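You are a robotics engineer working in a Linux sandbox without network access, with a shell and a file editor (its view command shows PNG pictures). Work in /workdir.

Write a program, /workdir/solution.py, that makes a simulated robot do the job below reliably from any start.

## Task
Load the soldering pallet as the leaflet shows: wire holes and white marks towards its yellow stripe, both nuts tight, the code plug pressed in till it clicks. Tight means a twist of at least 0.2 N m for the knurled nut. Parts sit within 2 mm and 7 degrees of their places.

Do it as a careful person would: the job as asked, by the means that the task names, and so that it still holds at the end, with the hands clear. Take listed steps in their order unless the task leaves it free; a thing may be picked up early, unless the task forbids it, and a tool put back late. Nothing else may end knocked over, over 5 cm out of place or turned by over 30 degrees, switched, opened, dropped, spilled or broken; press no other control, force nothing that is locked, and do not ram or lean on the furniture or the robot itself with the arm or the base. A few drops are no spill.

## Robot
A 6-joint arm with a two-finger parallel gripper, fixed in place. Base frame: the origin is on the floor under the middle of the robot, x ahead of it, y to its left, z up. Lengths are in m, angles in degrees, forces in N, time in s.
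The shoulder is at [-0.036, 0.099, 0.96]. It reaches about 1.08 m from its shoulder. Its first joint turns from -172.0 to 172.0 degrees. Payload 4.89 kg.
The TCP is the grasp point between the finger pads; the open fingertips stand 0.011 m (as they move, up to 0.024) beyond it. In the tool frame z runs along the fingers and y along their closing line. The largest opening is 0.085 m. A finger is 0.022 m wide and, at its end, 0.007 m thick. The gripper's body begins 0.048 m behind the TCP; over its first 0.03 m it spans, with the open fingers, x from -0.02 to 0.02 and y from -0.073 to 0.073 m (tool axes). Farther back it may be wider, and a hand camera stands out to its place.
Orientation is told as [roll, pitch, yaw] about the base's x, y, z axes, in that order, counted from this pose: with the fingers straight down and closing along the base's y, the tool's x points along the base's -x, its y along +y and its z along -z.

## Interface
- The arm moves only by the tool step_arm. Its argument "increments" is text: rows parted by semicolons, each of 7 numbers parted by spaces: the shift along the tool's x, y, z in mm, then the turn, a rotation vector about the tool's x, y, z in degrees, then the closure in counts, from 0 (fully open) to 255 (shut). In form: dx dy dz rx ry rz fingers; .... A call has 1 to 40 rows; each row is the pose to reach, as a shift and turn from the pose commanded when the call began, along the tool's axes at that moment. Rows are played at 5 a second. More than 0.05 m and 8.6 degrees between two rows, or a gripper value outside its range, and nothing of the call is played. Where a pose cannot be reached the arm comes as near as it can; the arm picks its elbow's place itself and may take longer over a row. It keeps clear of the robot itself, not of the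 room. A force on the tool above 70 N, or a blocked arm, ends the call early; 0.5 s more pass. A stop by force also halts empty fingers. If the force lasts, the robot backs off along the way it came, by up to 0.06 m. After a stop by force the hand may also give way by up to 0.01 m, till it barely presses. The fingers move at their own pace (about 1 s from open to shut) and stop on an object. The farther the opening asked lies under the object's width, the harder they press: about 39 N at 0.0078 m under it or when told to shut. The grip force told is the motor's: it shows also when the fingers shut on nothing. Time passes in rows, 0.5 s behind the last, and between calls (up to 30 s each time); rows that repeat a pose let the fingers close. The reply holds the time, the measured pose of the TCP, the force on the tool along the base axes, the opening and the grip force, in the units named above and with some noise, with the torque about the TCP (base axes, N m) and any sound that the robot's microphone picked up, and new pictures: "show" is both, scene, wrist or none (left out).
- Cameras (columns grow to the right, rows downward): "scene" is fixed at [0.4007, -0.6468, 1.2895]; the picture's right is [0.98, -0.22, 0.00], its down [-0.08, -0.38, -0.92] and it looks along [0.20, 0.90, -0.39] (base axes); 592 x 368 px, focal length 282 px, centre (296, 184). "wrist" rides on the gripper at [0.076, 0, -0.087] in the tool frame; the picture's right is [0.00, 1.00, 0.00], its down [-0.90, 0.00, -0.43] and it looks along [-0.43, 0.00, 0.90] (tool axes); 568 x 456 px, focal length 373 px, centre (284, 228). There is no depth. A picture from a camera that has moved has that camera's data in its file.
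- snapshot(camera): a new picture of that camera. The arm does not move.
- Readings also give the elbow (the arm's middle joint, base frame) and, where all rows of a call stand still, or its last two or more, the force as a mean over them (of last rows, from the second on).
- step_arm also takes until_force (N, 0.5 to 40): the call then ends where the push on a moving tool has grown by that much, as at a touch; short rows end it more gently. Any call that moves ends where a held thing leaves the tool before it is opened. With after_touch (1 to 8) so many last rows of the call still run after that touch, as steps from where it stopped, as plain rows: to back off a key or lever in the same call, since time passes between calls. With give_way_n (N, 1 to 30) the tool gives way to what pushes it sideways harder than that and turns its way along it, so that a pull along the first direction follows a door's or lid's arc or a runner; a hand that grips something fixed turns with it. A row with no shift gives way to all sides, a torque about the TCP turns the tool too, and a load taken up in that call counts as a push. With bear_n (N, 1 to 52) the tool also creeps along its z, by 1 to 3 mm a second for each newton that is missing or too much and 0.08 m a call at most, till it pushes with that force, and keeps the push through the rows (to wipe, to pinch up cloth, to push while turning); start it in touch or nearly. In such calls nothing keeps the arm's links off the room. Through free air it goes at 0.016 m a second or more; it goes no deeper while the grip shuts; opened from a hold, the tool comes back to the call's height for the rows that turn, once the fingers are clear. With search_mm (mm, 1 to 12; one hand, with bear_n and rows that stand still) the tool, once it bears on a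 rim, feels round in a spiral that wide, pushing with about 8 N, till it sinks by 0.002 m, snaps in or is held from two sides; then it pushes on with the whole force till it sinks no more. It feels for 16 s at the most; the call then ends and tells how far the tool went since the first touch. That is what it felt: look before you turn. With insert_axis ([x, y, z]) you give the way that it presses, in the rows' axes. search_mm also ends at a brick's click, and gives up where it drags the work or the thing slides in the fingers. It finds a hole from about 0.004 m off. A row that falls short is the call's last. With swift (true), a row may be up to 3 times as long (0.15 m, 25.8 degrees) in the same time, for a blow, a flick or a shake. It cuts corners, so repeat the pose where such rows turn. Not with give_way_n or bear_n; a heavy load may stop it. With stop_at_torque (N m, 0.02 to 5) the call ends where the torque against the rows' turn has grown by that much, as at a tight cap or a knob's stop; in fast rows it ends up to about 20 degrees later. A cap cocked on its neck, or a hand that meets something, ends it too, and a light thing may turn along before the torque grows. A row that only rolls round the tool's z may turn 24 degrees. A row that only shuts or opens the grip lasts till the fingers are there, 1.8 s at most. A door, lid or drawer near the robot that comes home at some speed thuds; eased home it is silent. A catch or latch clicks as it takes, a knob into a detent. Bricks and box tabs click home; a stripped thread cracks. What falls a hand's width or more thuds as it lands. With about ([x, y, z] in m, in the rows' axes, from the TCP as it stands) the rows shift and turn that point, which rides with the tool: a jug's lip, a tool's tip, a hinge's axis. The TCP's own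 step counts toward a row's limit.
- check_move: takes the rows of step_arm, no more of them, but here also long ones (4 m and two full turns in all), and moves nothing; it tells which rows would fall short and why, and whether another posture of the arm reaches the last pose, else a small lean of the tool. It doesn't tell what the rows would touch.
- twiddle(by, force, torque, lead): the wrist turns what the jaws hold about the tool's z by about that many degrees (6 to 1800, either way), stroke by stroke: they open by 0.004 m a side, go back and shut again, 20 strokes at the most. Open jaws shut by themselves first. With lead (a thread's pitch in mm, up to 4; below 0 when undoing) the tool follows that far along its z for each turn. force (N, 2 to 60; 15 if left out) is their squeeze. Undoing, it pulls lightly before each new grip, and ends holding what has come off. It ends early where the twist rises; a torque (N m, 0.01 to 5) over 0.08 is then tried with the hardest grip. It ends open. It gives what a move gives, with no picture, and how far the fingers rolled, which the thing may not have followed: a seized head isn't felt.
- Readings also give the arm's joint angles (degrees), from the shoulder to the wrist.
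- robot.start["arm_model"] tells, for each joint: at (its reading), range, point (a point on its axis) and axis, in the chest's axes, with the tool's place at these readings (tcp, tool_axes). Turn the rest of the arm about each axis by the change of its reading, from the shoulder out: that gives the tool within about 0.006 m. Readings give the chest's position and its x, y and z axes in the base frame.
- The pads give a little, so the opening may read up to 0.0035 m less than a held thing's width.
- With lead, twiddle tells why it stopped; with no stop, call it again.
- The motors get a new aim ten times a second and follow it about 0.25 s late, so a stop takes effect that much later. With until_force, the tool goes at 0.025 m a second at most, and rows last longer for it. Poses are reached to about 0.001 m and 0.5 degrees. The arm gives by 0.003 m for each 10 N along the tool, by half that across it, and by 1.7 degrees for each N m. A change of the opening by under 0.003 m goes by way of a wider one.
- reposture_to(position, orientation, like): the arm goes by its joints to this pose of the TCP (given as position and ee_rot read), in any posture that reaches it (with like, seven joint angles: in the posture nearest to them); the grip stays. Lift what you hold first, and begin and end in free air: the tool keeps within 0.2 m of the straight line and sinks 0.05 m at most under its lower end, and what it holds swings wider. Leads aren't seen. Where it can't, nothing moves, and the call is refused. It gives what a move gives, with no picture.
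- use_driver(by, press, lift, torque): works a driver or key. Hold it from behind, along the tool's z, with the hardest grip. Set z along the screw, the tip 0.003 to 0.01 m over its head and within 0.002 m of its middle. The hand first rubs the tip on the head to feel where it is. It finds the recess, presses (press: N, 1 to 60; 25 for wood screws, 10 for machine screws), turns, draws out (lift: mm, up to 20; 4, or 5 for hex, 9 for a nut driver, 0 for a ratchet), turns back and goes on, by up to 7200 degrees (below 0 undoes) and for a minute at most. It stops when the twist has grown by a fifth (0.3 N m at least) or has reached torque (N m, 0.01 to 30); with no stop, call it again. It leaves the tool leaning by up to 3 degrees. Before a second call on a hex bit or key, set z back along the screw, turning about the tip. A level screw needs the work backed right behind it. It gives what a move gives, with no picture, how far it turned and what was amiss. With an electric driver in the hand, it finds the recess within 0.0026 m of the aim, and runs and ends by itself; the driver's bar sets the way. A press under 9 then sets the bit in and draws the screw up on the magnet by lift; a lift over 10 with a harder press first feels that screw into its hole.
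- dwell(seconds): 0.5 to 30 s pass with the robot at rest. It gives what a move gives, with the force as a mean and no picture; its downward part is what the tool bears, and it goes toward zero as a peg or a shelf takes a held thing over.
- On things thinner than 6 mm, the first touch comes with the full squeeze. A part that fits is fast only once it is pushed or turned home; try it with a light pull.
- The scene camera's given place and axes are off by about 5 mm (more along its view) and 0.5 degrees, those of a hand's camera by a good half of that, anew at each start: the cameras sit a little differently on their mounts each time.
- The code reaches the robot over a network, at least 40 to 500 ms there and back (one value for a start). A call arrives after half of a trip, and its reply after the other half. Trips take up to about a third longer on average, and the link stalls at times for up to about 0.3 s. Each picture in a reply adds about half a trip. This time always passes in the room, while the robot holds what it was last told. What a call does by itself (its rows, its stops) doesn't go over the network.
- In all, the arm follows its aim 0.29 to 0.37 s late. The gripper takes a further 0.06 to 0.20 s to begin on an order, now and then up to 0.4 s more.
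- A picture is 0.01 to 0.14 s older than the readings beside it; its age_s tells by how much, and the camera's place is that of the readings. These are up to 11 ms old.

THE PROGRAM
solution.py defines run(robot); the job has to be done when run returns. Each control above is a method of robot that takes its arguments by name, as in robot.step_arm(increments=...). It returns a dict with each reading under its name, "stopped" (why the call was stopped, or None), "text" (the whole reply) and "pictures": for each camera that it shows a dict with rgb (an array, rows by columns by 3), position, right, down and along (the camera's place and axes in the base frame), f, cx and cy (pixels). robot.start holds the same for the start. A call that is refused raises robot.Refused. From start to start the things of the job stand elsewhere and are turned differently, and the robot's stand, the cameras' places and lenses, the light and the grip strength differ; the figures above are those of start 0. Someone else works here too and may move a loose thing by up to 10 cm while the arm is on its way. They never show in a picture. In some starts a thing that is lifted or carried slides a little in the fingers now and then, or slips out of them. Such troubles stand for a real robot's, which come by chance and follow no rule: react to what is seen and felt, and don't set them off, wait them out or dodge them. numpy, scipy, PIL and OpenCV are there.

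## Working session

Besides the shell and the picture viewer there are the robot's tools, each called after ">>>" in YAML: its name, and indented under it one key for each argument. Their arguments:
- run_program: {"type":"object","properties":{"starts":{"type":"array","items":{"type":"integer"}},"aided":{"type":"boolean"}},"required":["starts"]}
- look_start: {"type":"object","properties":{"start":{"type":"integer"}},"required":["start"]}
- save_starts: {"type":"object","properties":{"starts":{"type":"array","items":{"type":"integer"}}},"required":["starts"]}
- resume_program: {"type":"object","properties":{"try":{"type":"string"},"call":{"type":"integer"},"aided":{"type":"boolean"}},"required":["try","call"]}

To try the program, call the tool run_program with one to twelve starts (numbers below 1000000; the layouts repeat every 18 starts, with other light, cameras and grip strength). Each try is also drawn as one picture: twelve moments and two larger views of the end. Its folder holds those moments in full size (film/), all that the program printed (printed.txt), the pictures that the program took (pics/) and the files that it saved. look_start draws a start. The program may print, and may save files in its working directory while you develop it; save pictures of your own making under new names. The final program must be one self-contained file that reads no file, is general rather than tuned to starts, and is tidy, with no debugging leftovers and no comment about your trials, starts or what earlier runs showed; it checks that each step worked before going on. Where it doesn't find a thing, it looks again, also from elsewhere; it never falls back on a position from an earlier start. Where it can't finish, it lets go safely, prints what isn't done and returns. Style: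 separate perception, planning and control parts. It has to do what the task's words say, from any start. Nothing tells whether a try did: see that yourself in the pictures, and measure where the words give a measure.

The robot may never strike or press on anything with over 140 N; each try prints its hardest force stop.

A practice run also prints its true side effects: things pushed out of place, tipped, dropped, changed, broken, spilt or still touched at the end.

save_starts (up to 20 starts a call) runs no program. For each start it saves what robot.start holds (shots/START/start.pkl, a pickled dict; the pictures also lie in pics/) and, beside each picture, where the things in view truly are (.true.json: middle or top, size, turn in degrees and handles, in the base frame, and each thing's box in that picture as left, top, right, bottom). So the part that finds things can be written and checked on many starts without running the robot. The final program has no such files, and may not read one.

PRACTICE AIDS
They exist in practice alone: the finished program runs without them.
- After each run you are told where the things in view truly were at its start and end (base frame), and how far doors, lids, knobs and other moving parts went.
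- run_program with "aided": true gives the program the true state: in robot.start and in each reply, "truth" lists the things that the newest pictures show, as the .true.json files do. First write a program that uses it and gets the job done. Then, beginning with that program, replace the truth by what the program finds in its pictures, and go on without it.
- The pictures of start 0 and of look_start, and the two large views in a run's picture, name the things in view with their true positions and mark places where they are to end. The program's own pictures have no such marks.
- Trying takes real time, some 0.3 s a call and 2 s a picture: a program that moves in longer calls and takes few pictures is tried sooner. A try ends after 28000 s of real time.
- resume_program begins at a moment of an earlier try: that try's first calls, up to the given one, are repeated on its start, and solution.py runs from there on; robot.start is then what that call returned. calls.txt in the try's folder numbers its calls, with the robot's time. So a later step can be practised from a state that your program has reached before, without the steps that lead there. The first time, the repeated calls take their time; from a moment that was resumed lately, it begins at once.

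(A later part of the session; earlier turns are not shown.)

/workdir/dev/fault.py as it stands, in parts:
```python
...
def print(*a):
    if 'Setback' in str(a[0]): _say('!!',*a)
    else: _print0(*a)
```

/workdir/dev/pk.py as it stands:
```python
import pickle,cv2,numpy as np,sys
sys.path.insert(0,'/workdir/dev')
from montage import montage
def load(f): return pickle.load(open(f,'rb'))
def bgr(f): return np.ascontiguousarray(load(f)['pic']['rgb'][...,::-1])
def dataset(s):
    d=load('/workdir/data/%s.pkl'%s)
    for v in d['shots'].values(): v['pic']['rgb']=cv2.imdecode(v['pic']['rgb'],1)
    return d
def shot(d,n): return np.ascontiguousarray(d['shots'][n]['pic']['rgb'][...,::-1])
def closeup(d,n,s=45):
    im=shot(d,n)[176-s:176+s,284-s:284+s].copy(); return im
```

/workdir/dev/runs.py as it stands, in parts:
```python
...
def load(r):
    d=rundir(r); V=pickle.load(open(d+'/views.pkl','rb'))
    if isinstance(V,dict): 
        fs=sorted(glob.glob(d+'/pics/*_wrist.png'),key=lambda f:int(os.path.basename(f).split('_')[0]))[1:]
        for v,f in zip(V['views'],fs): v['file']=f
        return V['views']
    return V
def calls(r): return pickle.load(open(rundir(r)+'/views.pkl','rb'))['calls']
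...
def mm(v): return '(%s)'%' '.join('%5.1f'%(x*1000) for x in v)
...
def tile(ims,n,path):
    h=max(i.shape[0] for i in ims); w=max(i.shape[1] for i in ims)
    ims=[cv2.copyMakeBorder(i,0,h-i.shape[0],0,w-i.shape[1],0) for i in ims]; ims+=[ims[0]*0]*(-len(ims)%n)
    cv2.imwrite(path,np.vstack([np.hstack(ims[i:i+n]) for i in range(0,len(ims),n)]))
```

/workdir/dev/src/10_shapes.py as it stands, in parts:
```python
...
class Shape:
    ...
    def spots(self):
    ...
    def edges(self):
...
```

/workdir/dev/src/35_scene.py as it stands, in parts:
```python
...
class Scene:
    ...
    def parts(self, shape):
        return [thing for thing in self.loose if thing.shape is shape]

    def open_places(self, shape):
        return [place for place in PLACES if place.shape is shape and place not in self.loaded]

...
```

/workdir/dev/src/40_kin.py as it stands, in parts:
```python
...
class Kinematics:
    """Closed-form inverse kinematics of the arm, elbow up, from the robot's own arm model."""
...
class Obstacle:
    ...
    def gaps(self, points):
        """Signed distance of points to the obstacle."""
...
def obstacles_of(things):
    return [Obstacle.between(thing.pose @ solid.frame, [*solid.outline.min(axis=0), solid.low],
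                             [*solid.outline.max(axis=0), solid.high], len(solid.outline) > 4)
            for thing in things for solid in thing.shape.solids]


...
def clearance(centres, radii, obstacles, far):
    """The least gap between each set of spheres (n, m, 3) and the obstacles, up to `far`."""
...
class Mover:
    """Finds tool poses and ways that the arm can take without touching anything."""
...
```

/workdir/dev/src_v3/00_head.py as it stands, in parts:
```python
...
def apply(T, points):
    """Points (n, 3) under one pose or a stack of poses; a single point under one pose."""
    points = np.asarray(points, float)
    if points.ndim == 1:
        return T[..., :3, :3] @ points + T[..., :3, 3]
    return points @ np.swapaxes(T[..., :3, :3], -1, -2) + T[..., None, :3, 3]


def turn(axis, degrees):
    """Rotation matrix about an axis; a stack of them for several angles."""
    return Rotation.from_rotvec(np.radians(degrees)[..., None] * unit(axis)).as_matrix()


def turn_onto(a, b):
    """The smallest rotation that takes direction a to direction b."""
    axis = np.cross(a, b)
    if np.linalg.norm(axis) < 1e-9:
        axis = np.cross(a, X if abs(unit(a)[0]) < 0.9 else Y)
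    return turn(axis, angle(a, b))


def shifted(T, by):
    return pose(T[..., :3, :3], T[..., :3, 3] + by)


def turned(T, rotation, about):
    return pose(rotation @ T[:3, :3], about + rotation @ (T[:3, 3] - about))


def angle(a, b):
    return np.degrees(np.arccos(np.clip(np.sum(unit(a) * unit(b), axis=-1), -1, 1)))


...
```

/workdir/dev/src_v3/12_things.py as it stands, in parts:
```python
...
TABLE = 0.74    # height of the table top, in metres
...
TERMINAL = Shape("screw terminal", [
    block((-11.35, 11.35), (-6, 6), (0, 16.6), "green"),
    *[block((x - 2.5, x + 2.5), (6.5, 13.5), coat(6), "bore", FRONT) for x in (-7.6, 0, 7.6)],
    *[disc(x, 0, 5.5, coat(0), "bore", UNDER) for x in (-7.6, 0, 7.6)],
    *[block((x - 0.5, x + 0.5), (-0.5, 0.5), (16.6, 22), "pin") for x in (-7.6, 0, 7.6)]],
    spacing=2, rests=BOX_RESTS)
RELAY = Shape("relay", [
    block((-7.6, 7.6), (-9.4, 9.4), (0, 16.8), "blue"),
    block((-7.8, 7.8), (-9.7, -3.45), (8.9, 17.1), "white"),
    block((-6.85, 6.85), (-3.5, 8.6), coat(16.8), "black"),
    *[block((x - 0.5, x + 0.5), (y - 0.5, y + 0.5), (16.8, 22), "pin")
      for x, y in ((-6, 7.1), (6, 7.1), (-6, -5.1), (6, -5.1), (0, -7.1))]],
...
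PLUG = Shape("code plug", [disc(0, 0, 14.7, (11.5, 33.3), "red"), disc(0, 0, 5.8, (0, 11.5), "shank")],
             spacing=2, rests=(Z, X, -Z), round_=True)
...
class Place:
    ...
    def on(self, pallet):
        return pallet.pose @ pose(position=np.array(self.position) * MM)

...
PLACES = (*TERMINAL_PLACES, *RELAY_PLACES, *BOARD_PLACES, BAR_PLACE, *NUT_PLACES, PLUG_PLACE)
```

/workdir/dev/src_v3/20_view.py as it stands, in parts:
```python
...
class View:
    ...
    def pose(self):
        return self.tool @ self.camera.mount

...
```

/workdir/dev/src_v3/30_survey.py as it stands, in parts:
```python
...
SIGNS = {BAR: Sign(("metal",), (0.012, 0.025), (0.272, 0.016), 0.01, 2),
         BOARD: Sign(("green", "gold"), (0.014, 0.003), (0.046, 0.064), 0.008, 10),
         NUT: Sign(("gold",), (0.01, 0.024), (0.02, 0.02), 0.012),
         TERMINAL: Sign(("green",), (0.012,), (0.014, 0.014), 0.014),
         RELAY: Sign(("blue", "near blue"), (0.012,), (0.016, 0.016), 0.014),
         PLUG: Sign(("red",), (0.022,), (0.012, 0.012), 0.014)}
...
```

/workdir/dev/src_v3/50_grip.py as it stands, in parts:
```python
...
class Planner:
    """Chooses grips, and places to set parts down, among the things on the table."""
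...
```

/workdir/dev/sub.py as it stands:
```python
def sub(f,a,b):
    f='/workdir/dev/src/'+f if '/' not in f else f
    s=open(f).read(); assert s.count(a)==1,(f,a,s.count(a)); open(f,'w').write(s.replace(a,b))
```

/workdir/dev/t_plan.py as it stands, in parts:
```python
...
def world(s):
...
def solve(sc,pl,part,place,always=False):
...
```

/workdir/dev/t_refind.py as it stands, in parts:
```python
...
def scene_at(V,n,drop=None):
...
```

```bash
cd /workdir/dev; cat runs.py; cat t_refind.py | head -40; cat t_drop.py; cat src/35_scene.py
```

```text
from lib import *
import pickle,os
SH={s.name:s for s in (PALLET,TERMINAL,RELAY,BOARD,BAR,NUT,PLUG,LEAFLET,*FURNISHINGS)}
TN={'clamp bar':'clamp bar','board':'relay board','knurled nut':'knurled nut','screw terminal':'screw terminal','relay':'cube relay','code plug':'code plug','pallet':'soldering pallet'}
def rundir(r): return sorted(glob.glob('/workdir/runs/*_start%s'%r))[-1] if str(r).isdigit() else '/workdir/runs/'+r
def load(r):
    d=rundir(r); V=pickle.load(open(d+'/views.pkl','rb'))
    if isinstance(V,dict): 
        fs=sorted(glob.glob(d+'/pics/*_wrist.png'),key=lambda f:int(os.path.basename(f).split('_')[0]))[1:]
        for v,f in zip(V['views'],fs): v['file']=f
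        return V['views']
    return V
def calls(r): return pickle.load(open(rundir(r)+'/views.pkl','rb'))['calls']
def mkview(v,cam=None):
    p=dict(v['pic'])
    p['rgb']=cv2.imdecode(p['rgb'],1) if 'rgb' in p else cv2.imread(v['file'])[...,::-1]
    w=View(p,v['tool'],v['gap'],cam or Camera(v['mount'].copy(),v['gains'],v['light'])); return w
def things(v): return [Thing(SH[n],T.copy()) for n,T in v['things']]
def truth(v,shape,c):
    ts=[t for t in (v['truth'] or []) if t['name']==TN[shape.name]]
    return min(ts,key=lambda t:np.linalg.norm(c-t['centre'])) if ts else None
def mm(v): return '(%s)'%' '.join('%5.1f'%(x*1000) for x in v)
def rv(T): return '[%s]'%' '.join('%5.1f'%x for x in Rotation.from_matrix(T[:3,:3]).as_rotvec(degrees=True))
def tile(ims,n,path):
    h=max(i.shape[0] for i in ims); w=max(i.shape[1] for i in ims)
    ims=[cv2.copyMakeBorder(i,0,h-i.shape[0],0,w-i.shape[1],0) for i in ims]; ims+=[ims[0]*0]*(-len(ims)%n)
    cv2.imwrite(path,np.vstack([np.hstack(ims[i:i+n]) for i in range(0,len(ims),n)]))
from runs import *
import sys
def scene_at(V,n,drop=None):
    sc=Scene(); ts=things(V[n])
    sc.pallet=[t for t in ts if t.shape is PALLET][0]; sc.leaflets=[t for t in ts if t.shape is LEAFLET]
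    for t in ts:
        if t.shape in (PALLET,LEAFLET): continue
        pl=[p for p in PLACES if p.shape is t.shape and p not in sc.loaded and np.linalg.norm((p.on(sc.pallet)-t.pose)[:2,3])<.0005]
        if pl: sc.loaded[pl[0]]=t
        else: sc.loose.append(t); t.merit=1.5
    cam=Camera(V[n]['mount'].copy(),V[n]['gains'],V[n]['light']); m=sc.pallet.pose[:2,3]
    sc.table=Tabletop(Chart([mkview(V[i],cam) for i in range(1,9)],m-[0.34,0.58],m+[0.22,0.42]))
    return sc,cam
CASES=[('013_start6',101,104),('013_start6',112,115),('013_start6',161,170),('013_start6',171,180),('013_start15',116,119),('013_start15',120,129),('013_start15',149,158),('013_start4',103,106),('013_start12',1,23),('013_start15',1,23)]
if __name__=='__main__':
  for k in map(int,sys.argv[1:]):
    r,a,b=CASES[k]; V=load(r); out=[]
    for anyw in (True,):
        sc,cam=scene_at(V,b); vs=[mkview(V[i],cam) for i in range(a,b+1)]; old=list(sc.loose); t0=time.process_time()
        sc.take_stock(vs,anywhere=anyw)
        o=[]
        for t in sc.loose:
            if t not in old:
                ts=[x for x in (truth(V[i],t.shape,t.centre) for i in range(a,b+1)) if x] if t.shape in SIGNS else []
                o.append('%s %.2f at %s err %.0f'%(t.shape.name,t.merit,mm(t.centre-sc.pallet.pose[:3,3]),min([np.linalg.norm(t.centre-x['centre'])*1000 for x in ts],default=-1)))
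        out.append('%s: %s miss %s %.0fs'%(anyw,o,[s.name for s in SIGNS if sc.missing(s)],time.process_time()-t0))
    print(k,r,a,b,'\n   '+'\n   '.join(out))
from t_plan import *
import t_plan
seed=int(sys.argv[1]); rng=np.random.default_rng(seed)
def drop(sc,sh,up,xy,yaw):
    T=pose(turn(Z,yaw)@turn_onto(up,Z),[*xy,0])@pose(position=-sh.middle); T[2,3]+=TABLE-apply(T,sh.corners)[:,2].min()
    pts=sh.spots.points
    for h in (0,.008,.015,.020):
        U=shifted(T,h*Z); P=apply(U,pts); obs=obstacles_of(sc.things)
        if clearance(P[None],0.,obs,.01)[0]>-.0003:
            if h==0 or min(o.gaps(np.r_[xy,TABLE+h-.001][None])[0] for o in obs)<0: return U
            return None
for n in range(int(sys.argv[2])):
    s=SETS[rng.integers(18)]; sc,pl=world(s); k=rng.integers(*eval(sys.argv[3])); place=PLACES[k]
    if not all(len(sc.parts(sh))==len(sc.open_places(sh)) for sh in SIGNS): continue
    for p in PLACES[:k]:
        t=sc.parts(p.shape)[0]; t.pose=p.on(sc.pallet); sc.load(p,t)
    part=sc.parts(place.shape)[0]; sc.loose.remove(part); sh=part.shape
    while True:
        up=sh.rests[rng.integers(len(sh.rests))]
        if sh is PLUG and up[2]==1: continue
        on=rng.random()<.5
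        off=rng.uniform([-.05,-.14],[.05,.14]) if on else rng.uniform([-.22,-.35],[.1,.28])
        U=drop(sc,sh,up,sc.pallet.pose[:2,3]+off,rng.uniform(0,360))
        if U is not None: break
    part.pose=U; sc.loose.append(part); print(s,k,mm(part.centre-sc.pallet.pose[:3,3]),'up',up.astype(int),end='')
    solve(sc,pl,part,place,True)
# ---- Checking on things --------------------------------------------------------------

def still_there(thing, views, screens, within=6 * MM):
    """False if the views deny that a thing is where it was."""
    fit = refine(thing.shape, thing.pose, views, STANDING, screens)
    moved = np.linalg.norm(apply(fit.pose, thing.shape.middle) - thing.centre)
    return fit.in_view < 0.2 or fit.score > 0.6 and moved < within


def laid_flat(shape, fit, views, screens):
    """The fit, turned onto the nearest face if it looks just as well so."""
    up = shape.nearest_rest(fit.pose)
    if angle(up, Z) > 8:
        return fit
    flat = turned(fit.pose, turn_onto(up, Z), apply(fit.pose, shape.middle))
    flat = refine(shape, flat, views, LYING, screens)
    flat.merit = fit.merit
    return flat if flat.score > fit.score - 0.05 else fit


def toppled(part):
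    """The pose that a leaning part will fall into."""
    corners = part.corners
    foot = corners[corners[:, 2] < corners[:, 2].min() + 0.5 * MM].mean(axis=0)
    return turned(part.pose, turn_onto(part.shape.nearest_rest(part.pose), Z), foot)


def identify(thing, views, screens):
    """The fit of a part in close views, or None; and by how much it beats other ways to lie."""
    shape = thing.shape
    best, *others = search(shape, thing.pose, views, screens)
    lead = best.merit - max([fit.merit for fit in others
                             if shape.turn_between(fit.pose, best.pose) > 25], default=0)
    if best.edges < 0.55 or best.merit < (1.05 if thing.doubtful or best.edges < 0.65 else 0.85):
        return None, lead
    return laid_flat(shape, best, views, screens), lead


def find_in_hand(held, view):
    """The fit, in the tool frame, of a part that may have slid between the pads.

    One view hardly shows how far off the part is. So the part is taken to have slid straight
    down, unless that looks wrong and another slide looks right."""
    shape, tool = held.shape, view.tool

    def best(seeds, count, spread, axes):
        order = np.argsort(-agreement(shape, tool @ seeds, [view]))
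        fits = [refine(shape, tool @ T, [view], spread, axes=axes)
                for T in [held.pose, *seeds[order[:4 * count:4]]]]
        for fit in fits:
            fit.pose = inverse(tool) @ fit.pose
            moved = np.linalg.norm(apply(fit.pose, shape.corners) - held.corners, axis=1).mean()
            fit.merit = fit.score - 0.12 * ramp(moved, 0, 3 * MM)
        return max(fits, key=lambda fit: fit.merit)

    down = unit(-tool[2, :3] * [1, 0, 1])
    sunk = best(shifted(held.pose, np.arange(-3, 16, 0.5)[:, None] * MM * down), 2,
                SUNK if shape.radius < 0.03 else SUNK_OR_SWUNG, tool[:3, :3] @ turn_onto(Z, down))
    if sunk.edges > 0.6 or shape is PLUG:
        return sunk
    pivot = pose(position=fingertip(view.gap) * Z)
    slides = np.array(list(product(np.arange(-7.5, 8, 1.5) * MM, [0], np.arange(-3, 13, 1.5) * MM,
                                   np.arange(-42, 43, 6.0))))
    seeds = pivot @ pose(turn(Y, slides[:, 3]), slides[:, :3]) @ inverse(pivot) @ held.pose
    slid = best(seeds, 6, SLID, tool[:3, :3])
    return slid if slid.edges > 0.75 and slid.merit > sunk.merit + 0.35 else sunk


def seen_in_place(place, pallet, views, screens):
    """The fit of a part that the views show in its place, the right way round; else None.

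    A single view tells only whether it sits where it should."""
    shape, goal = place.shape, place.on(pallet)
    if len(views) == 1:
        fit = refine(shape, goal, views, STANDING, screens)
        close = distance(fit.pose, goal) < (2.5 if shape is BAR else 1.3) * MM
        return fit if close and fit.edges > 0.55 and fit.in_view > 0.2 else None
    guesses = [goal]
    if shape.round:
        guesses += [shifted(goal, share * place.entry * Z) for share in (0.3, 0.6)]
    elif len(shape.twins) == 1:
        guesses.append(goal @ pose(turn(Z, 180.0)))
    fit = max((refine(shape, T, views, screens=screens) for T in guesses), key=lambda fit: fit.score)
    return fit if fit.edges > 0.4 and place.takes(fit.pose, pallet) else None


class Scene:
    """What is known about the things on the table."""

    def __init__(self):
        self.pallet = self.table = None
        self.leaflets, self.loose, self.decoys, self.loaded = [], [], [], {}

    @property
    def things(self):
        return [self.pallet] * bool(self.pallet) + self.leaflets + self.loose + [*self.loaded.values()]

    def without(self, thing):
        return [other for other in self.things if other is not thing]

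    def screens(self, thing):
        return near(self.without(thing), thing.centre, thing.shape.radius + 0.04)

    def parts(self, shape):
        return [thing for thing in self.loose if thing.shape is shape]

    def open_places(self, shape):
        return [place for place in PLACES if place.shape is shape and place not in self.loaded]

    def missing(self, shape):
        return len(self.open_places(shape)) - len(self.parts(shape))

    def lying_on(self, thing):
        """The loose parts that lie on a thing."""
        return [other for other in near(self.loose, thing.centre, thing.shape.radius)
                if other.shape in SIGNS and other.centre[2] > thing.centre[2] - 2 * MM
                and other.lies_on(thing)]

    def lying_in(self, place):
        return self.lying_on(Thing(place.shape, place.on(self.pallet)))

    def exposed_near(self, point):
        """The filled places near a point that no other loaded part covers."""
        return [place for place, part in self.loaded.items()
                if np.linalg.norm((part.centre - point)[:2]) < part.shape.radius + 0.06
                and not any(other.centre[2] > part.centre[2] and other.lies_on(part)
                            for other in self.loaded.values())]

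    def discard(self, part):
        """Drops a part that isn't there. What only looked like one won't be taken for it again."""
        self.loose.remove(part)
        self.decoys += [part] if part.doubtful else []

    def load(self, place, part):
        """Notes a part as being in its place. A nut or the plug keeps the height that it has."""
        goal = place.on(self.pallet)
        part.pose = shifted(goal, place.shape.round * (part.pose[2, 3] - goal[2, 3]) * Z)
        self.loose.remove(part)
        self.loaded[place] = part

    def unload(self, place):
        self.loose.append(self.loaded.pop(place))

    def height_over(self, place):
        """How far the part in a place is above its seat."""
        return self.loaded[place].pose[2, 3] - place.on(self.pallet)[2, 3]

    def pallet_shape(self):
        """The shape of the pallet together with the parts that are in it."""
        added = [replace(solid, frame=inverse(self.pallet.pose) @ part.pose @ solid.frame)
                 for part in self.loaded.values() for solid in part.shape.solids]
        return Shape(PALLET.name, PALLET.prisms + added, spacing=5)

    def move_pallet(self, T):
        for thing in self.loaded.values():
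            thing.pose = T @ inverse(self.pallet.pose) @ thing.pose
        self.pallet.pose = T

    def follow_pallet(self, views, held):
        """Corrects the pallet's pose, which pushes may have changed. False if it isn't there."""
        T, screens = self.pallet.pose, self.screens(self.pallet) + held
        fit = refine(PALLET, T, views, NUDGED, screens)
        shoved = refine(PALLET, T, views, STANDING, screens, reaches=(14, 9, 5, 3, 2))
        if shoved.edges > max(fit.edges + 0.1, 0.55):
            fit = shoved
        there = fit.edges > 0.35
        if there and (len(views) > 1 or distance(fit.pose, T) > 0.6 * MM):
            self.move_pallet(fit.pose)
        return there

    def take_stock(self, views, anywhere=False):
        """Drops the things that the views no longer show, and adds those that they do.

        With `anywhere`, parts that are still missing are also sought on things of their colour."""
        middle = self.pallet.pose[:2, 3]
        self.table = self.table or Tabletop(Chart(views, middle - [0.34, 0.58], middle + [0.22, 0.42]))
        chart = Chart(views, self.table.low, self.table.high)
        for thing in list(self.loose):
            showing = best_views(views, thing.centre, 4 if thing.shape.radius < 0.05 else 9)
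            if len(showing) > 1 and not still_there(thing, showing, self.screens(thing)):
                self.loose.remove(thing)
        sheets = [apply(leaflet.pose, LEAFLET.bulk.corners) for leaflet in self.leaflets]
        area = self.table.extent & (1 - chart.footprint(sheets, 4 * MM))
        for shape in FURNISHINGS:
            if not self.parts(shape):
                fit = find_standing(shape, chart, self.things, area)
                self.loose += [Thing(shape, fit.pose)] if fit else []
        for wherever, shape in product(sorted({False, anywhere}), SIGNS):
            if self.missing(shape) > 0:
                self.loose += find_parts(shape, chart, self.missing(shape), self.things, self.decoys,
                                         wherever)
```

```bash
cd /workdir/dev; export OMP_NUM_THREADS=1 OPENBLAS_NUM_THREADS=1; cat lib.py | head -30; cat > /tmp/v1.py <<'E'
import sys; sys.path.insert(0,'/workdir/dev')
from runs import *
ims=[]
for r,ns in (('017_start78',(32,33,34)),('017_start85',(293,294,295)),('017_start94',(198,199,200))):
    V=load(r)
    for n in ns:
        im=cv2.imread(V[n]['file']); ims.append(cv2.resize(im[60:340,110:460],None,fx=1.5,fy=1.5,interpolation=cv2.INTER_CUBIC))
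tile(ims,3,'/workdir/view/a.png')
E
python3 /tmp/v1.py
```

```text
import sys,glob,time
sys.path.insert(0,'/workdir/dev')
from pk import *
exec(''.join(open(f).read() for f in sorted(glob.glob('/workdir/dev/src/*.py'))),globals())
SETS=[18,19,20,21,22,23,24,25,26,27,28,29,30,31,14,33,34,17]
def views_of(d):
    cam=Camera(); cam.balance(d['shots']['over0']['pic']['rgb'])
    return cam,{n:View(v['pic'],v['tool'],v['gap'],cam) for n,v in d['shots'].items()}
def paintmap(v):
    out=np.zeros(v.rgb.shape,np.float32)
    for n,c in dict(green=(0,200,0),gold=(0,200,255),red=(0,0,255),brown=(40,70,120),blue=(255,60,0),black=(120,0,120),grey=(90,90,90),metal=(165,165,165)).items():
        out+=v.paint(n)[...,None]*np.array(c,np.float32)
    return (np.clip(out,0,255)*(0.4+0.6*v.clear[...,None])).astype(np.uint8)
def bgrv(v): return np.ascontiguousarray(np.clip(v.rgb[...,::-1],0,255).astype(np.uint8))
def draw(v,shape,T,scale=1,crop=None,col=(255,0,255),im=None,matches=False):
    if im is None:
        im=bgrv(v)
        if scale!=1: im=cv2.resize(im,None,fx=scale,fy=scale,interpolation=cv2.INTER_CUBIC)
    m=match_edges(shape,T,v,2)
    if m:
        px=v.project(apply(T,m.points))
        for p in px:
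            q=((p+.5)*scale-.5)
            cv2.circle(im,(int(round(q[0]*8)),int(round(q[1]*8))),6,col,-1,cv2.LINE_AA,3)
    if crop:
        c=np.round((v.project(apply(T,shape.middle))+.5)*scale).astype(int); s=int(crop*scale)
        im=cv2.copyMakeBorder(im,s,s,s,s,0); c=np.clip(c,0,np.array(im.shape[1::-1])-2*s); im=im[c[1]:c[1]+2*s,c[0]:c[0]+2*s]
    return im
def tr(d,name): return [t for t in d['truth'] if t['name']==name]
def yawof(T): return np.degrees(np.arctan2(T[1,0],T[0,0]))
```

View /workdir/view/a.png

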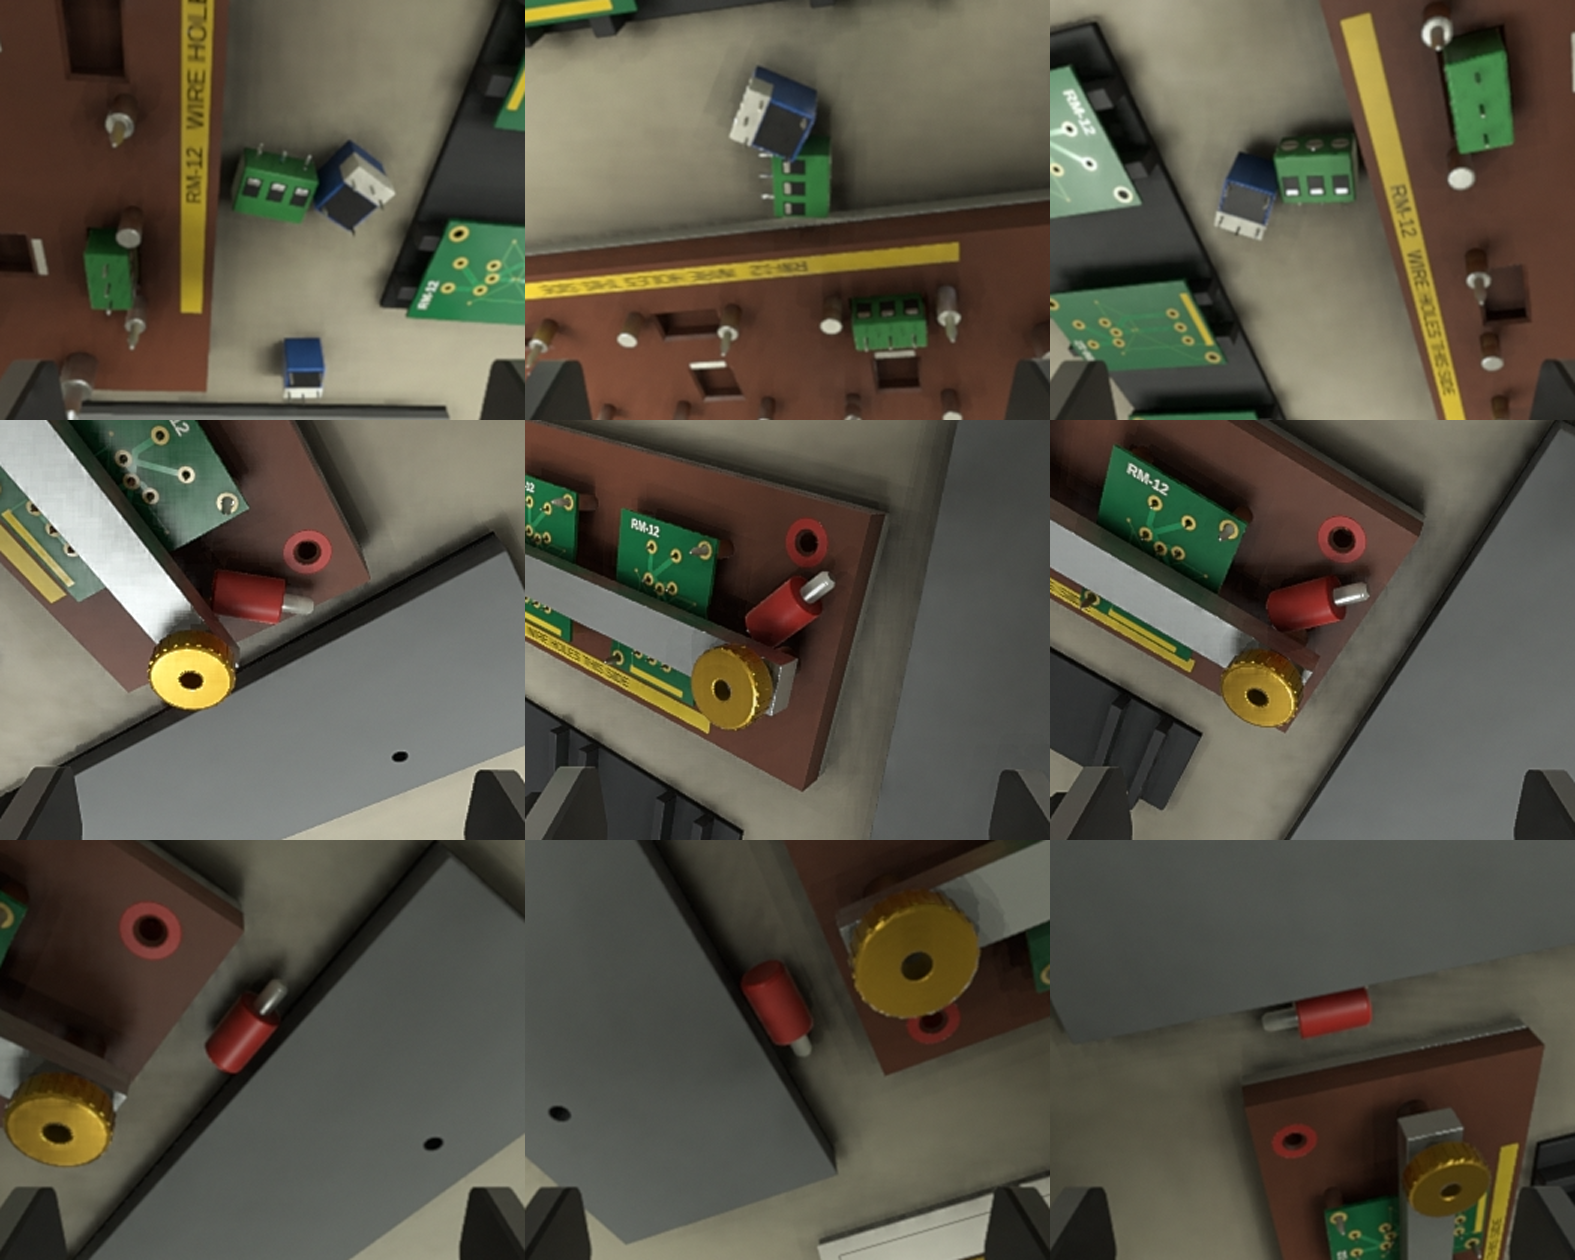

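```bash
cd /workdir/dev; cat t_plan.py; cat src/40_kin.py | sed -n 1,197p | grep -n "def \|^class\|^[A-Z_]* =" ; sed -n '/^class Obstacle/,/^class Mover/p' src/40_kin.py; sed -n '/^class Tabletop/,$p' src/30_survey.py
```

```text
from runs import *
import resource
cal=pickle.load(open('/workdir/data/cal.pkl','rb'))
def desc(p,sh):
    t=p.start@p.grip; e=p.end@p.grip; tip=apply(p.grip,fingertip(p.width)*Z)*1000
    j=KIN.solve(e)[0][5]
    return '%s c%.1f w%.0f%s tip(%.0f,%.0f,%.1f) tilt%.0f>%.0f play%.0f/%.0f j%.0f'%('D' if p.pallet is not None else 'A%.0f@%.0f'%(angle(p.end[:3,2],Z),(apply(p.end,sh.corners)[:,2].min()-TABLE)*1000),p.cost,p.width*1000,' SKIM'*bool(p.skims),*tip,angle(t[:3,2],-Z),angle(e[:3,2],-Z),p.play*1000,p.end_play*1000,j)
def rested(sh,T):
    T2=toppled(Thing(sh,T))
    if sh is BAR and angle(T[:3,2],Z)<75: T2=turned(T,turn_onto(T[:3,2],Z),apply(T,sh.middle))
    T2[2,3]+=apply(T,sh.corners)[:,2].min()-apply(T2,sh.corners)[:,2].min(); return T2
def world(s):
    global KIN
    d=dataset(s); W=pickle.load(open('/workdir/data/world_%d.pkl'%s,'rb')); sc=Scene()
    for n,T in W[0]:
        t=Thing(SH[n],T)
        if t.shape is PALLET: sc.pallet=t
        elif t.shape is LEAFLET: sc.leaflets.append(t)
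        else: sc.loose.append(t)
    tb=Tabletop.__new__(Tabletop); Grid.__init__(tb,W[2],W[3]); tb.bare=W[1]; sc.table=tb
    KIN=Kinematics(d['start']); return sc,Planner(Mover(KIN),[])
def solve(sc,pl,part,place,always=False):
    sh=part.shape; t0=time.time(); msg=[]; tilt=angle(part.pose[:3,2],Z); p=None
    aside=lambda o: pl.aside(o,sc.without(o),sc.table.free_surfaces(sc.without(o)))
    for k in range(6):
        way=[o for o in sc.lying_on(part)+sc.lying_in(place) if o is not part]
        if way:
            o=way[0]; p=aside(o); msg.append('[%s %s]'%(o.shape.name,p and desc(p,o.shape)))
            if not p: break
            o.pose=rested(o.shape,p.end); continue
        p=pl.direct(part,place,sc.pallet,sc.without(part))
        q=aside(part) if not p or p.cost>3 else None
        if not p or q and q.cost+1+k<p.cost:
            if p: msg.append('(%.1f)'%p.cost)
            p=q
        if p is None: msg.append('NONE'); break
        msg.append(desc(p,sh))
        if p.pallet is not None: part.pose=place.on(sc.pallet); sc.load(place,part); break
        part.pose=rested(sh,p.end)
    if always or len(msg)>1 or not p or p.cost>2 or time.time()-t0>5: print(' ',sh.name.split()[-1],'t%.0f'%tilt,' | '.join(msg),'%.1fs'%(time.time()-t0),flush=True)
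if __name__=='__main__':
  for sh in HANDLING:
    t0=time.time(); g=grips_of(sh); t1=time.time(); o=lay_downs(sh); print(sh.name,len(g.costs),[int(np.isfinite(c).sum()) for _,c,_ in o],'%.1f %.1f'%(t1-t0,time.time()-t1),resource.getrusage(0).ru_maxrss//1024)
  for s in [int(a) for a in sys.argv[1:]] or SETS:
    sc,pl=world(s); print('---',s,s%18,resource.getrusage(0).ru_maxrss//1024)
    for place in PLACES:
        if sc.parts(place.shape): solve(sc,pl,sc.parts(place.shape)[0],place,len(sys.argv)==2)
5:NEAREST_WRIST = 0.185       # any nearer to the first joint's axis, the arm meets the robot's body
8:class Kinematics:
11:    def __init__(self, start):
26:    def _wrist(self, position, forward):
34:    def solve(self, tools):
61:    def sweep(self, A, B, steps):
74:class Obstacle:
81:    def between(cls, frame, low, high, round_=False):
85:    def gaps(self, points):
95:def obstacles_of(things):
101:def floor_at(height):
106:def clearance(centres, radii, obstacles, far):
120:LINK_RADIUS = 0.082         # of the spheres along the links, with 0.025 to spare
123:class Mover:
126:    def __init__(self, kinematics):
129:    def room(self, tools, gap, obstacles, load=None, far=0.03):
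144:    def effort(self, start, tools):
149:    def _leg(self, A, B):
157:    def route(self, start, goal, gap, obstacles, load=None, margin=0.012):
190:    def viewpoints(self, target, direction, reach, above=8.0):
class Obstacle:
    """A box, or the upright cylinder inside it."""
    pose: np.ndarray
    half: np.ndarray
    round: bool = False

    @classmethod
    def between(cls, frame, low, high, round_=False):
        low, high = np.asarray(low, float), np.asarray(high, float)
        return cls(frame @ pose(position=(low + high) / 2), (high - low) / 2, round_)

    def gaps(self, points):
        """Signed distance of points to the obstacle."""
        local = (points - self.pose[:3, 3]) @ self.pose[:3, :3]
        a, b, c = (np.abs(local[..., i]) - self.half[i] for i in range(3))
        if self.round:
            a, b = np.hypot(local[..., 0], local[..., 1]) - self.half[0], -1.0
        outside = np.sqrt(sum(np.maximum(over, 0) ** 2 for over in (a, b, c)))
        return outside + np.minimum(np.maximum(np.maximum(a, b), c), 0)


def obstacles_of(things):
    return [Obstacle.between(thing.pose @ solid.frame, [*solid.outline.min(axis=0), solid.low],
                             [*solid.outline.max(axis=0), solid.high], len(solid.outline) > 4)
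            for thing in things for solid in thing.shape.solids]


def floor_at(height):
    """Everything under that height, in front of the robot."""
    return Obstacle.between(pose(), [0.1, -1.5, 0], [2, 1.5, height])


def clearance(centres, radii, obstacles, far):
    """The least gap between each set of spheres (n, m, 3) and the obstacles, up to `far`."""
    least = np.full(len(centres), far)
    if not len(centres):
        return least
    middle = centres.mean(axis=1)
    spread = (np.linalg.norm(centres - middle[:, None], axis=-1) + radii).max(axis=1)
    for obstacle in obstacles:
        near = obstacle.gaps(middle) - spread < least
        if near.any():
            least[near] = np.minimum(least[near], (obstacle.gaps(centres[near]) - radii).min(axis=1))
    return least


LINK_RADIUS = 0.082         # of the spheres along the links, with 0.025 to spare


class Mover:
class Tabletop(Grid):
    """How far the table reaches, and where it is bare."""

    def __init__(self, chart):
        super().__init__(chart.low, chart.high)
        layer = blur(chart.layer(("table",), 0.0), 2)
        areas = piece_areas(layer > 0.85)
        cells = self.cells[areas >= 0.15 * areas.max()]
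        corners = np.array(list(product(*zip(cells.min(axis=0), cells.max(axis=0)))))
        self.extent = self.footprint([corners], 6 * MM)
        self.bare = (layer > 0.5) & self.extent

    def free_surfaces(self, things):
        """The bare table between the things, and the free tops of the two blocks."""
        corners = np.vstack([thing.corners for thing in things])
        levels = [(TABLE, self.bare & self.footprint([corners[corners[:, 2] < TABLE + 4 * MM]], 0))]
        levels += [(thing.corners[:, 2].max(), self.footprint([thing.corners], 12 * MM))
                   for thing in things if thing.shape in BLOCKS]
        surfaces = []
        for height, free in levels:
            higher = [thing.corners for thing in things if thing.corners[:, 2].max() > height + 0.5 * MM]
            surfaces.append(Surface(self, free & (1 - self.footprint(higher, 0)), height))
        return surfaces
```

```bash
cd /workdir/dev; sed -n '/^class Mover/,$p' src/40_kin.py; sed -n 1,104p src/00_head.py | grep -v '^$' | head -95
```

```text
class Mover:
    """Finds tool poses and ways that the arm can take without touching anything."""

    def __init__(self, kinematics):
        self.kinematics = kinematics

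    def room(self, tools, gap, obstacles, load=None, far=0.03):
        """The gap that arm, hand and load keep to the obstacles; -1 where the arm can't go."""
        tools = np.asarray(tools).reshape(-1, 4, 4)
        _, usable, links = self.kinematics.solve(tools)
        room = np.where(usable, clearance(links, LINK_RADIUS, obstacles, far), -1.0)
        spheres = hand_spheres(round(gap, 4))
        groups = [spheres[spheres[:, 2] < -0.03], spheres[spheres[:, 2] >= -0.03]]
        if load is not None:
            groups.append(np.c_[load, np.zeros(len(load))])
        for group in groups:
            open_ = room > -0.004
            room[open_] = np.minimum(room[open_], clearance(apply(tools[open_], group[:, :3]),
                                                            group[:, 3], obstacles, far))
        return room

    def effort(self, start, tools):
        """How far the joints have to turn, in degrees, the last one counting half."""
        change = self.kinematics.solve(tools)[0] - self.kinematics.solve(start)[0]
        return np.abs(change * [1, 1, 1, 1, 1, 0.5]).max(axis=-1)

    def _leg(self, A, B):
        steps = max(1, int(np.ceil(distance(A, B) / 0.04)))
        while True:
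            rows = self.kinematics.sweep(A, B, steps)
            if turn_between(np.concatenate([A[None], rows[:-1]]), rows).max() < 8.2:
                return rows
            steps += 1 + steps // 8

    def route(self, start, goal, gap, obstacles, load=None, margin=0.012):
        """Rows from start to goal: straight if that is free, else over raised corners."""
        end_room = self.room([start, goal], gap, obstacles, load)
        if end_room[1] < -0.5:
            return None
        inward = [unit((self.kinematics.shoulder - T[:3, 3]) * [1, 1, 0]) for T in (start, goal)]
        base = max(start[2, 3], goal[2, 3])
        ways = [[]]
        for rise, pull, upright in product((0.0, 0.03, 0.07, 0.13, 0.2), (0.0, 0.05, 0.14), (0, 1)):
            corners = [shifted(T, (base + rise - T[2, 3]) * Z + pull * way)
                       for T, way in zip((start, goal), inward)]
            if upright:
                corners[1:1] = [pose(turn_onto(T[:3, 2], -Z) @ T[:3, :3], T[:3, 3])
                                for T in corners]
            ways.append(corners)
        for corners in ways:
            stops = [start]
            for stop in corners + [goal]:
                if distance(stops[-1], stop) > 1e-4 or turn_between(stops[-1], stop) > 0.1:
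                    stops.append(stop)
            if len(stops) == 1:
                return goal[None]
            rows = np.concatenate([self._leg(A, B) for A, B in zip(stops, stops[1:])])
            if not self.kinematics.solve(rows)[1].all():
                continue
            before = np.concatenate([start[None], rows[:-1]])
            samples = np.concatenate([blend(A, B, [0.35, 0.7, 1]) for A, B in zip(before, rows)])
            needed = np.minimum.reduce([np.full(len(samples), margin)] + [
                room - 0.001 + 0.15 * distance(samples, T) for room, T in zip(end_room, (start, goal))])
            if np.all(self.room(samples, gap, obstacles, load) >= needed):
                return rows
        return None

    def viewpoints(self, target, direction, reach, above=8.0):
        """Tool poses from which the camera sees the target, looking along the direction.

        The target appears `above` degrees over the picture's centre, clear of the fingers."""
        aimed = turn_onto(Z, direction) @ turn(Z, np.arange(0, 360, 15.0)) @ turn(X, -above)
        return pose(aimed, target - reach * unit(direction)) @ inverse(CAMERA_MOUNT)


"""Loads the soldering pallet: terminals, relays, boards, clamp bar, nuts and code plug.
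The file has five parts: geometry and the shapes of the things, perception, planning,
control, and the job that ties them together. Lengths are in metres unless a name or a
comment says millimetres, angles are in degrees, and a pose is a 4 x 4 matrix.
"""
from contextlib import suppress
from dataclasses import dataclass, field, replace
from functools import cached_property, lru_cache, partial
from itertools import islice, product
import cv2
import numpy as np
from scipy import ndimage
from scipy.linalg import block_diag
from scipy.spatial.transform import Rotation
# ======================================================================================
# Geometry
# ======================================================================================
MM = 0.001
X, Y, Z = np.eye(3)
def unit(v):
    v = np.asarray(v, float)
    return v / np.maximum(np.linalg.norm(v, axis=-1, keepdims=True), 1e-12)
def pose(rotation=np.eye(3), position=(0.0, 0.0, 0.0)):
    """One pose, or a stack of them."""
    rotation, position = np.asarray(rotation, float), np.asarray(position, float)
    result = np.zeros(np.broadcast_shapes(rotation.shape[:-2], position.shape[:-1]) + (4, 4))
    result[..., :3, :3], result[..., :3, 3], result[..., 3, 3] = rotation, position, 1.0
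    return result
def inverse(T):
    back = np.swapaxes(T[..., :3, :3], -1, -2)
    return pose(back, -(back @ T[..., :3, 3:])[..., 0])
def apply(T, points):
    """Points (n, 3) under one pose or a stack of poses; a single point under one pose."""
    points = np.asarray(points, float)
    if points.ndim == 1:
        return T[..., :3, :3] @ points + T[..., :3, 3]
    return points @ np.swapaxes(T[..., :3, :3], -1, -2) + T[..., None, :3, 3]
def turn(axis, degrees):
    """Rotation matrix about an axis; a stack of them for several angles."""
    return Rotation.from_rotvec(np.radians(degrees)[..., None] * unit(axis)).as_matrix()
def turn_onto(a, b):
    """The smallest rotation that takes direction a to direction b."""
    axis = np.cross(a, b)
    if np.linalg.norm(axis) < 1e-9:
        axis = np.cross(a, X if abs(unit(a)[0]) < 0.9 else Y)
    return turn(axis, angle(a, b))
def shifted(T, by):
    return pose(T[..., :3, :3], T[..., :3, 3] + by)
def turned(T, rotation, about):
    return pose(rotation @ T[:3, :3], about + rotation @ (T[:3, 3] - about))
def angle(a, b):
    return np.degrees(np.arccos(np.clip(np.sum(unit(a) * unit(b), axis=-1), -1, 1)))
def turn_between(A, B):
    trace = np.sum(A[..., :3, :3] * B[..., :3, :3], axis=(-1, -2))
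    return np.degrees(np.arccos(np.clip((trace - 1) / 2, -1, 1)))
def distance(A, B):
    return np.linalg.norm(A[..., :3, 3] - B[..., :3, 3], axis=-1)
def blend(A, B, share):
    """The poses that lie so far along the straight way from A to B."""
    share = np.asarray(share, float)[..., None]
    spin = Rotation.from_matrix(B[:3, :3] @ A[:3, :3].T).as_rotvec()
    return pose(Rotation.from_rotvec(share * spin).as_matrix() @ A[:3, :3],
                A[:3, 3] + share * (B[:3, 3] - A[:3, 3]))
def nudged(T, change):
    """T shifted by change[:3] and turned about its own origin by change[3:] (radians)."""
    return pose(Rotation.from_rotvec(change[..., 3:]).as_matrix() @ T[..., :3, :3],
                T[..., :3, 3] + change[..., :3])
def looking(heading, slant):
    """The direction that leans by `slant` from straight down, towards that heading."""
    return turn(Z, float(heading)) @ turn(Y, -float(slant)) @ -Z
```

```bash
cd /workdir/dev; export OMP_NUM_THREADS=1 OPENBLAS_NUM_THREADS=1; cp -r src src_v4; cat > t_hem.py <<'E'
from t_plan import *
import t_plan,sys
def settle(sc,sh,up,xy,yaw,rng):
    T=pose(turn(Z,yaw)@turn_onto(up,Z),[*xy,0])@pose(position=-sh.middle); T[2,3]+=TABLE-apply(T,sh.corners)[:,2].min()
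    pts=np.vstack([sh.spots.points,sh.edges.points]); obs=obstacles_of(sc.things)
    free=lambda U:clearance(apply(U,pts)[None],0.,obs,.01)[0]>-.0002
    held=lambda U,h: h==0 or min(o.gaps(np.r_[apply(U,sh.middle)[:2],TABLE+h-.001][None])[0] for o in obs)<-.0005
    for h in (0,.008,.015,.020):
        U=shifted(T,h*Z)
        if free(U): break
    else: return None
    if not held(U,h): return None
    d=turn(Z,rng.uniform(0,360))@X; hit=False
    for _ in range(120):
        V=shifted(U,.0005*d)
        if not held(V,h): return None
        if not free(V): hit=True; break
        U=V
    if not hit: return None
    for _ in range(150):   # go on pressing that way, so that it turns flush
        V=shifted(turned(U,turn(Z,rng.normal(0,3)),apply(U,sh.middle)),rng.uniform(0,.0004)*d)
        if free(V) and held(V,h): U=V
    return U
def make(n):
    rng=np.random.default_rng(n)
    while True:
        s=SETS[rng.integers(18)]; sc,pl=world(s); k=[rng.integers(0,3),rng.integers(3,6),rng.integers(10,12),12,rng.integers(0,6),12,rng.integers(6,9)][n%7]; place=PLACES[k]
        if all(len(sc.parts(sh))==len(sc.open_places(sh)) for sh in SIGNS): break
    for p in PLACES[:k]:
        t=sc.parts(p.shape)[0]; t.pose=p.on(sc.pallet); sc.load(p,t)
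    part=sc.parts(place.shape)[0]; sc.loose.remove(part); sh=part.shape
    while True:
        up=sh.rests[rng.integers(len(sh.rests))]
        if sh is PLUG and up[2]==1 or sh in(TERMINAL,RELAY) and up[2]==-1: continue
        off=rng.uniform([-.05,-.14],[.05,.14]) if rng.random()<.3 else rng.uniform([-.2,-.33],[.08,.26])
        U=settle(sc,sh,up,sc.pallet.pose[:2,3]+off,rng.uniform(0,360),rng)
        if U is not None: break
    part.pose=U; sc.loose.append(part); return s,sc,pl,part,place,up
if __name__=='__main__':
  for n in (range(int(sys.argv[1]),int(sys.argv[2])) if len(sys.argv)==3 else map(int,sys.argv[1].split(','))):
    s,sc,pl,part,place,up=make(n); print(n,s,mm(part.centre-sc.pallet.pose[:3,3]),'up',up.astype(int),end='')
    solve(sc,pl,part,place,True)
E
timeout 570 python3 t_hem.py 0 140 > /tmp/hem0.txt 2>&1; wc -l /tmp/hem0.txt; grep -c NONE /tmp/hem0.txt; grep "NONE\|None" /tmp/hem0.txt | cut -c1-150
```

```text
55 /tmp/hem0.txt
8
2 26 ( 28.0 -29.4  33.0) up [1 0 0]  nut t90 NONE 4.2s
3 14 (-136.4 -270.8   7.4) up [1 0 0]  plug t90 NONE 7.7s
8 30 (-59.6 -47.1   9.6) up [0 1 0]  relay t90 NONE 1.2s
15 34 ( 59.5 120.9   9.6) up [ 0 -1  0]  relay t90 NONE 0.6s
22 31 (136.5 192.5   7.8) up [1 0 0]  relay t90 NONE 0.7s
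43 27 (-178.3 136.2   7.8) up [1 0 0]  relay t90 NONE 0.9s
52 17 ( 37.8 -88.0  27.3) up [1 0 0]  plug t90 NONE 16.1s
53 31 (-134.0 -168.8   9.5) up [ 0 -1  0]  relay t90 NONE 0.6s
```

```bash
cd /workdir/dev; export OMP_NUM_THREADS=1 OPENBLAS_NUM_THREADS=1; cat sub.py; python3 - <<'E'
from sub import sub
sub('./t_hem.py',"pts=np.vstack([sh.spots.points,sh.edges.points]); obs=obstacles_of(sc.things)","pts=np.vstack([sh.spots.points[::4],sh.edges.points,sh.corners]); obs=[o for o in obstacles_of(sc.things) if o.gaps(apply(T,sh.middle)[None])[0]<.075+sh.radius]\n    if not obs: return None")
sub('./t_hem.py',"def make(n):","""def make(n):
    f='/workdir/data/hem_%d.pkl'%n
    if n>=1000:
        import t_refind
        r,v,sh={1000:('017_start78',35,TERMINAL),1001:('017_start85',296,PLUG),1002:('017_start94',201,PLUG),1003:('017_start85',323,PLUG)}[n]
        V=globals()['load'](r); sc,_=t_refind.scene_at(V,v); _,pl=world(18); c=calls(r)
        st=pickle.load(open('/workdir/shots/%s/start.pkl'%r.split('start')[1],'rb')); t_plan.KIN=Kinematics(st); pl=Planner(Mover(t_plan.KIN),[])
        part=max(sc.parts(sh),key=lambda t:angle(t.pose[:3,2],Z)); return r,sc,pl,part,sc.open_places(sh)[0],np.zeros(3)
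    if not os.path.exists(f):
        s,sc,pl,part,place,up=make0(n); pickle.dump((s,PLACES.index(place),part.pose,up),open(f,'wb'))
    s,k,U,up=pickle.load(open(f,'rb')); sc,pl=world(s)
    for p in PLACES[:k]:
        t=sc.parts(p.shape)[0]; t.pose=p.on(sc.pallet); sc.load(p,t)
    part=sc.parts(PLACES[k].shape)[0]; part.pose=U; return s,sc,pl,part,PLACES[k],up
def make0(n):""")
E
timeout 560 python3 -c "
from t_hem import *
for n in range(210): make(n)
"; ls ../data/hem_* | wc -l
```

```text
def sub(f,a,b):
    f='/workdir/dev/src/'+f if '/' not in f else f
    s=open(f).read(); assert s.count(a)==1,(f,a,s.count(a)); open(f,'w').write(s.replace(a,b))
210
```

>>> save_starts:
  starts: [78,85,94]

```text
shots/78: start.pkl, pics/000_scene.true.json, pics/000_wrist.true.json
shots/85: start.pkl, pics/000_scene.true.json, pics/000_wrist.true.json
shots/94: start.pkl, pics/000_scene.true.json, pics/000_wrist.true.json
```

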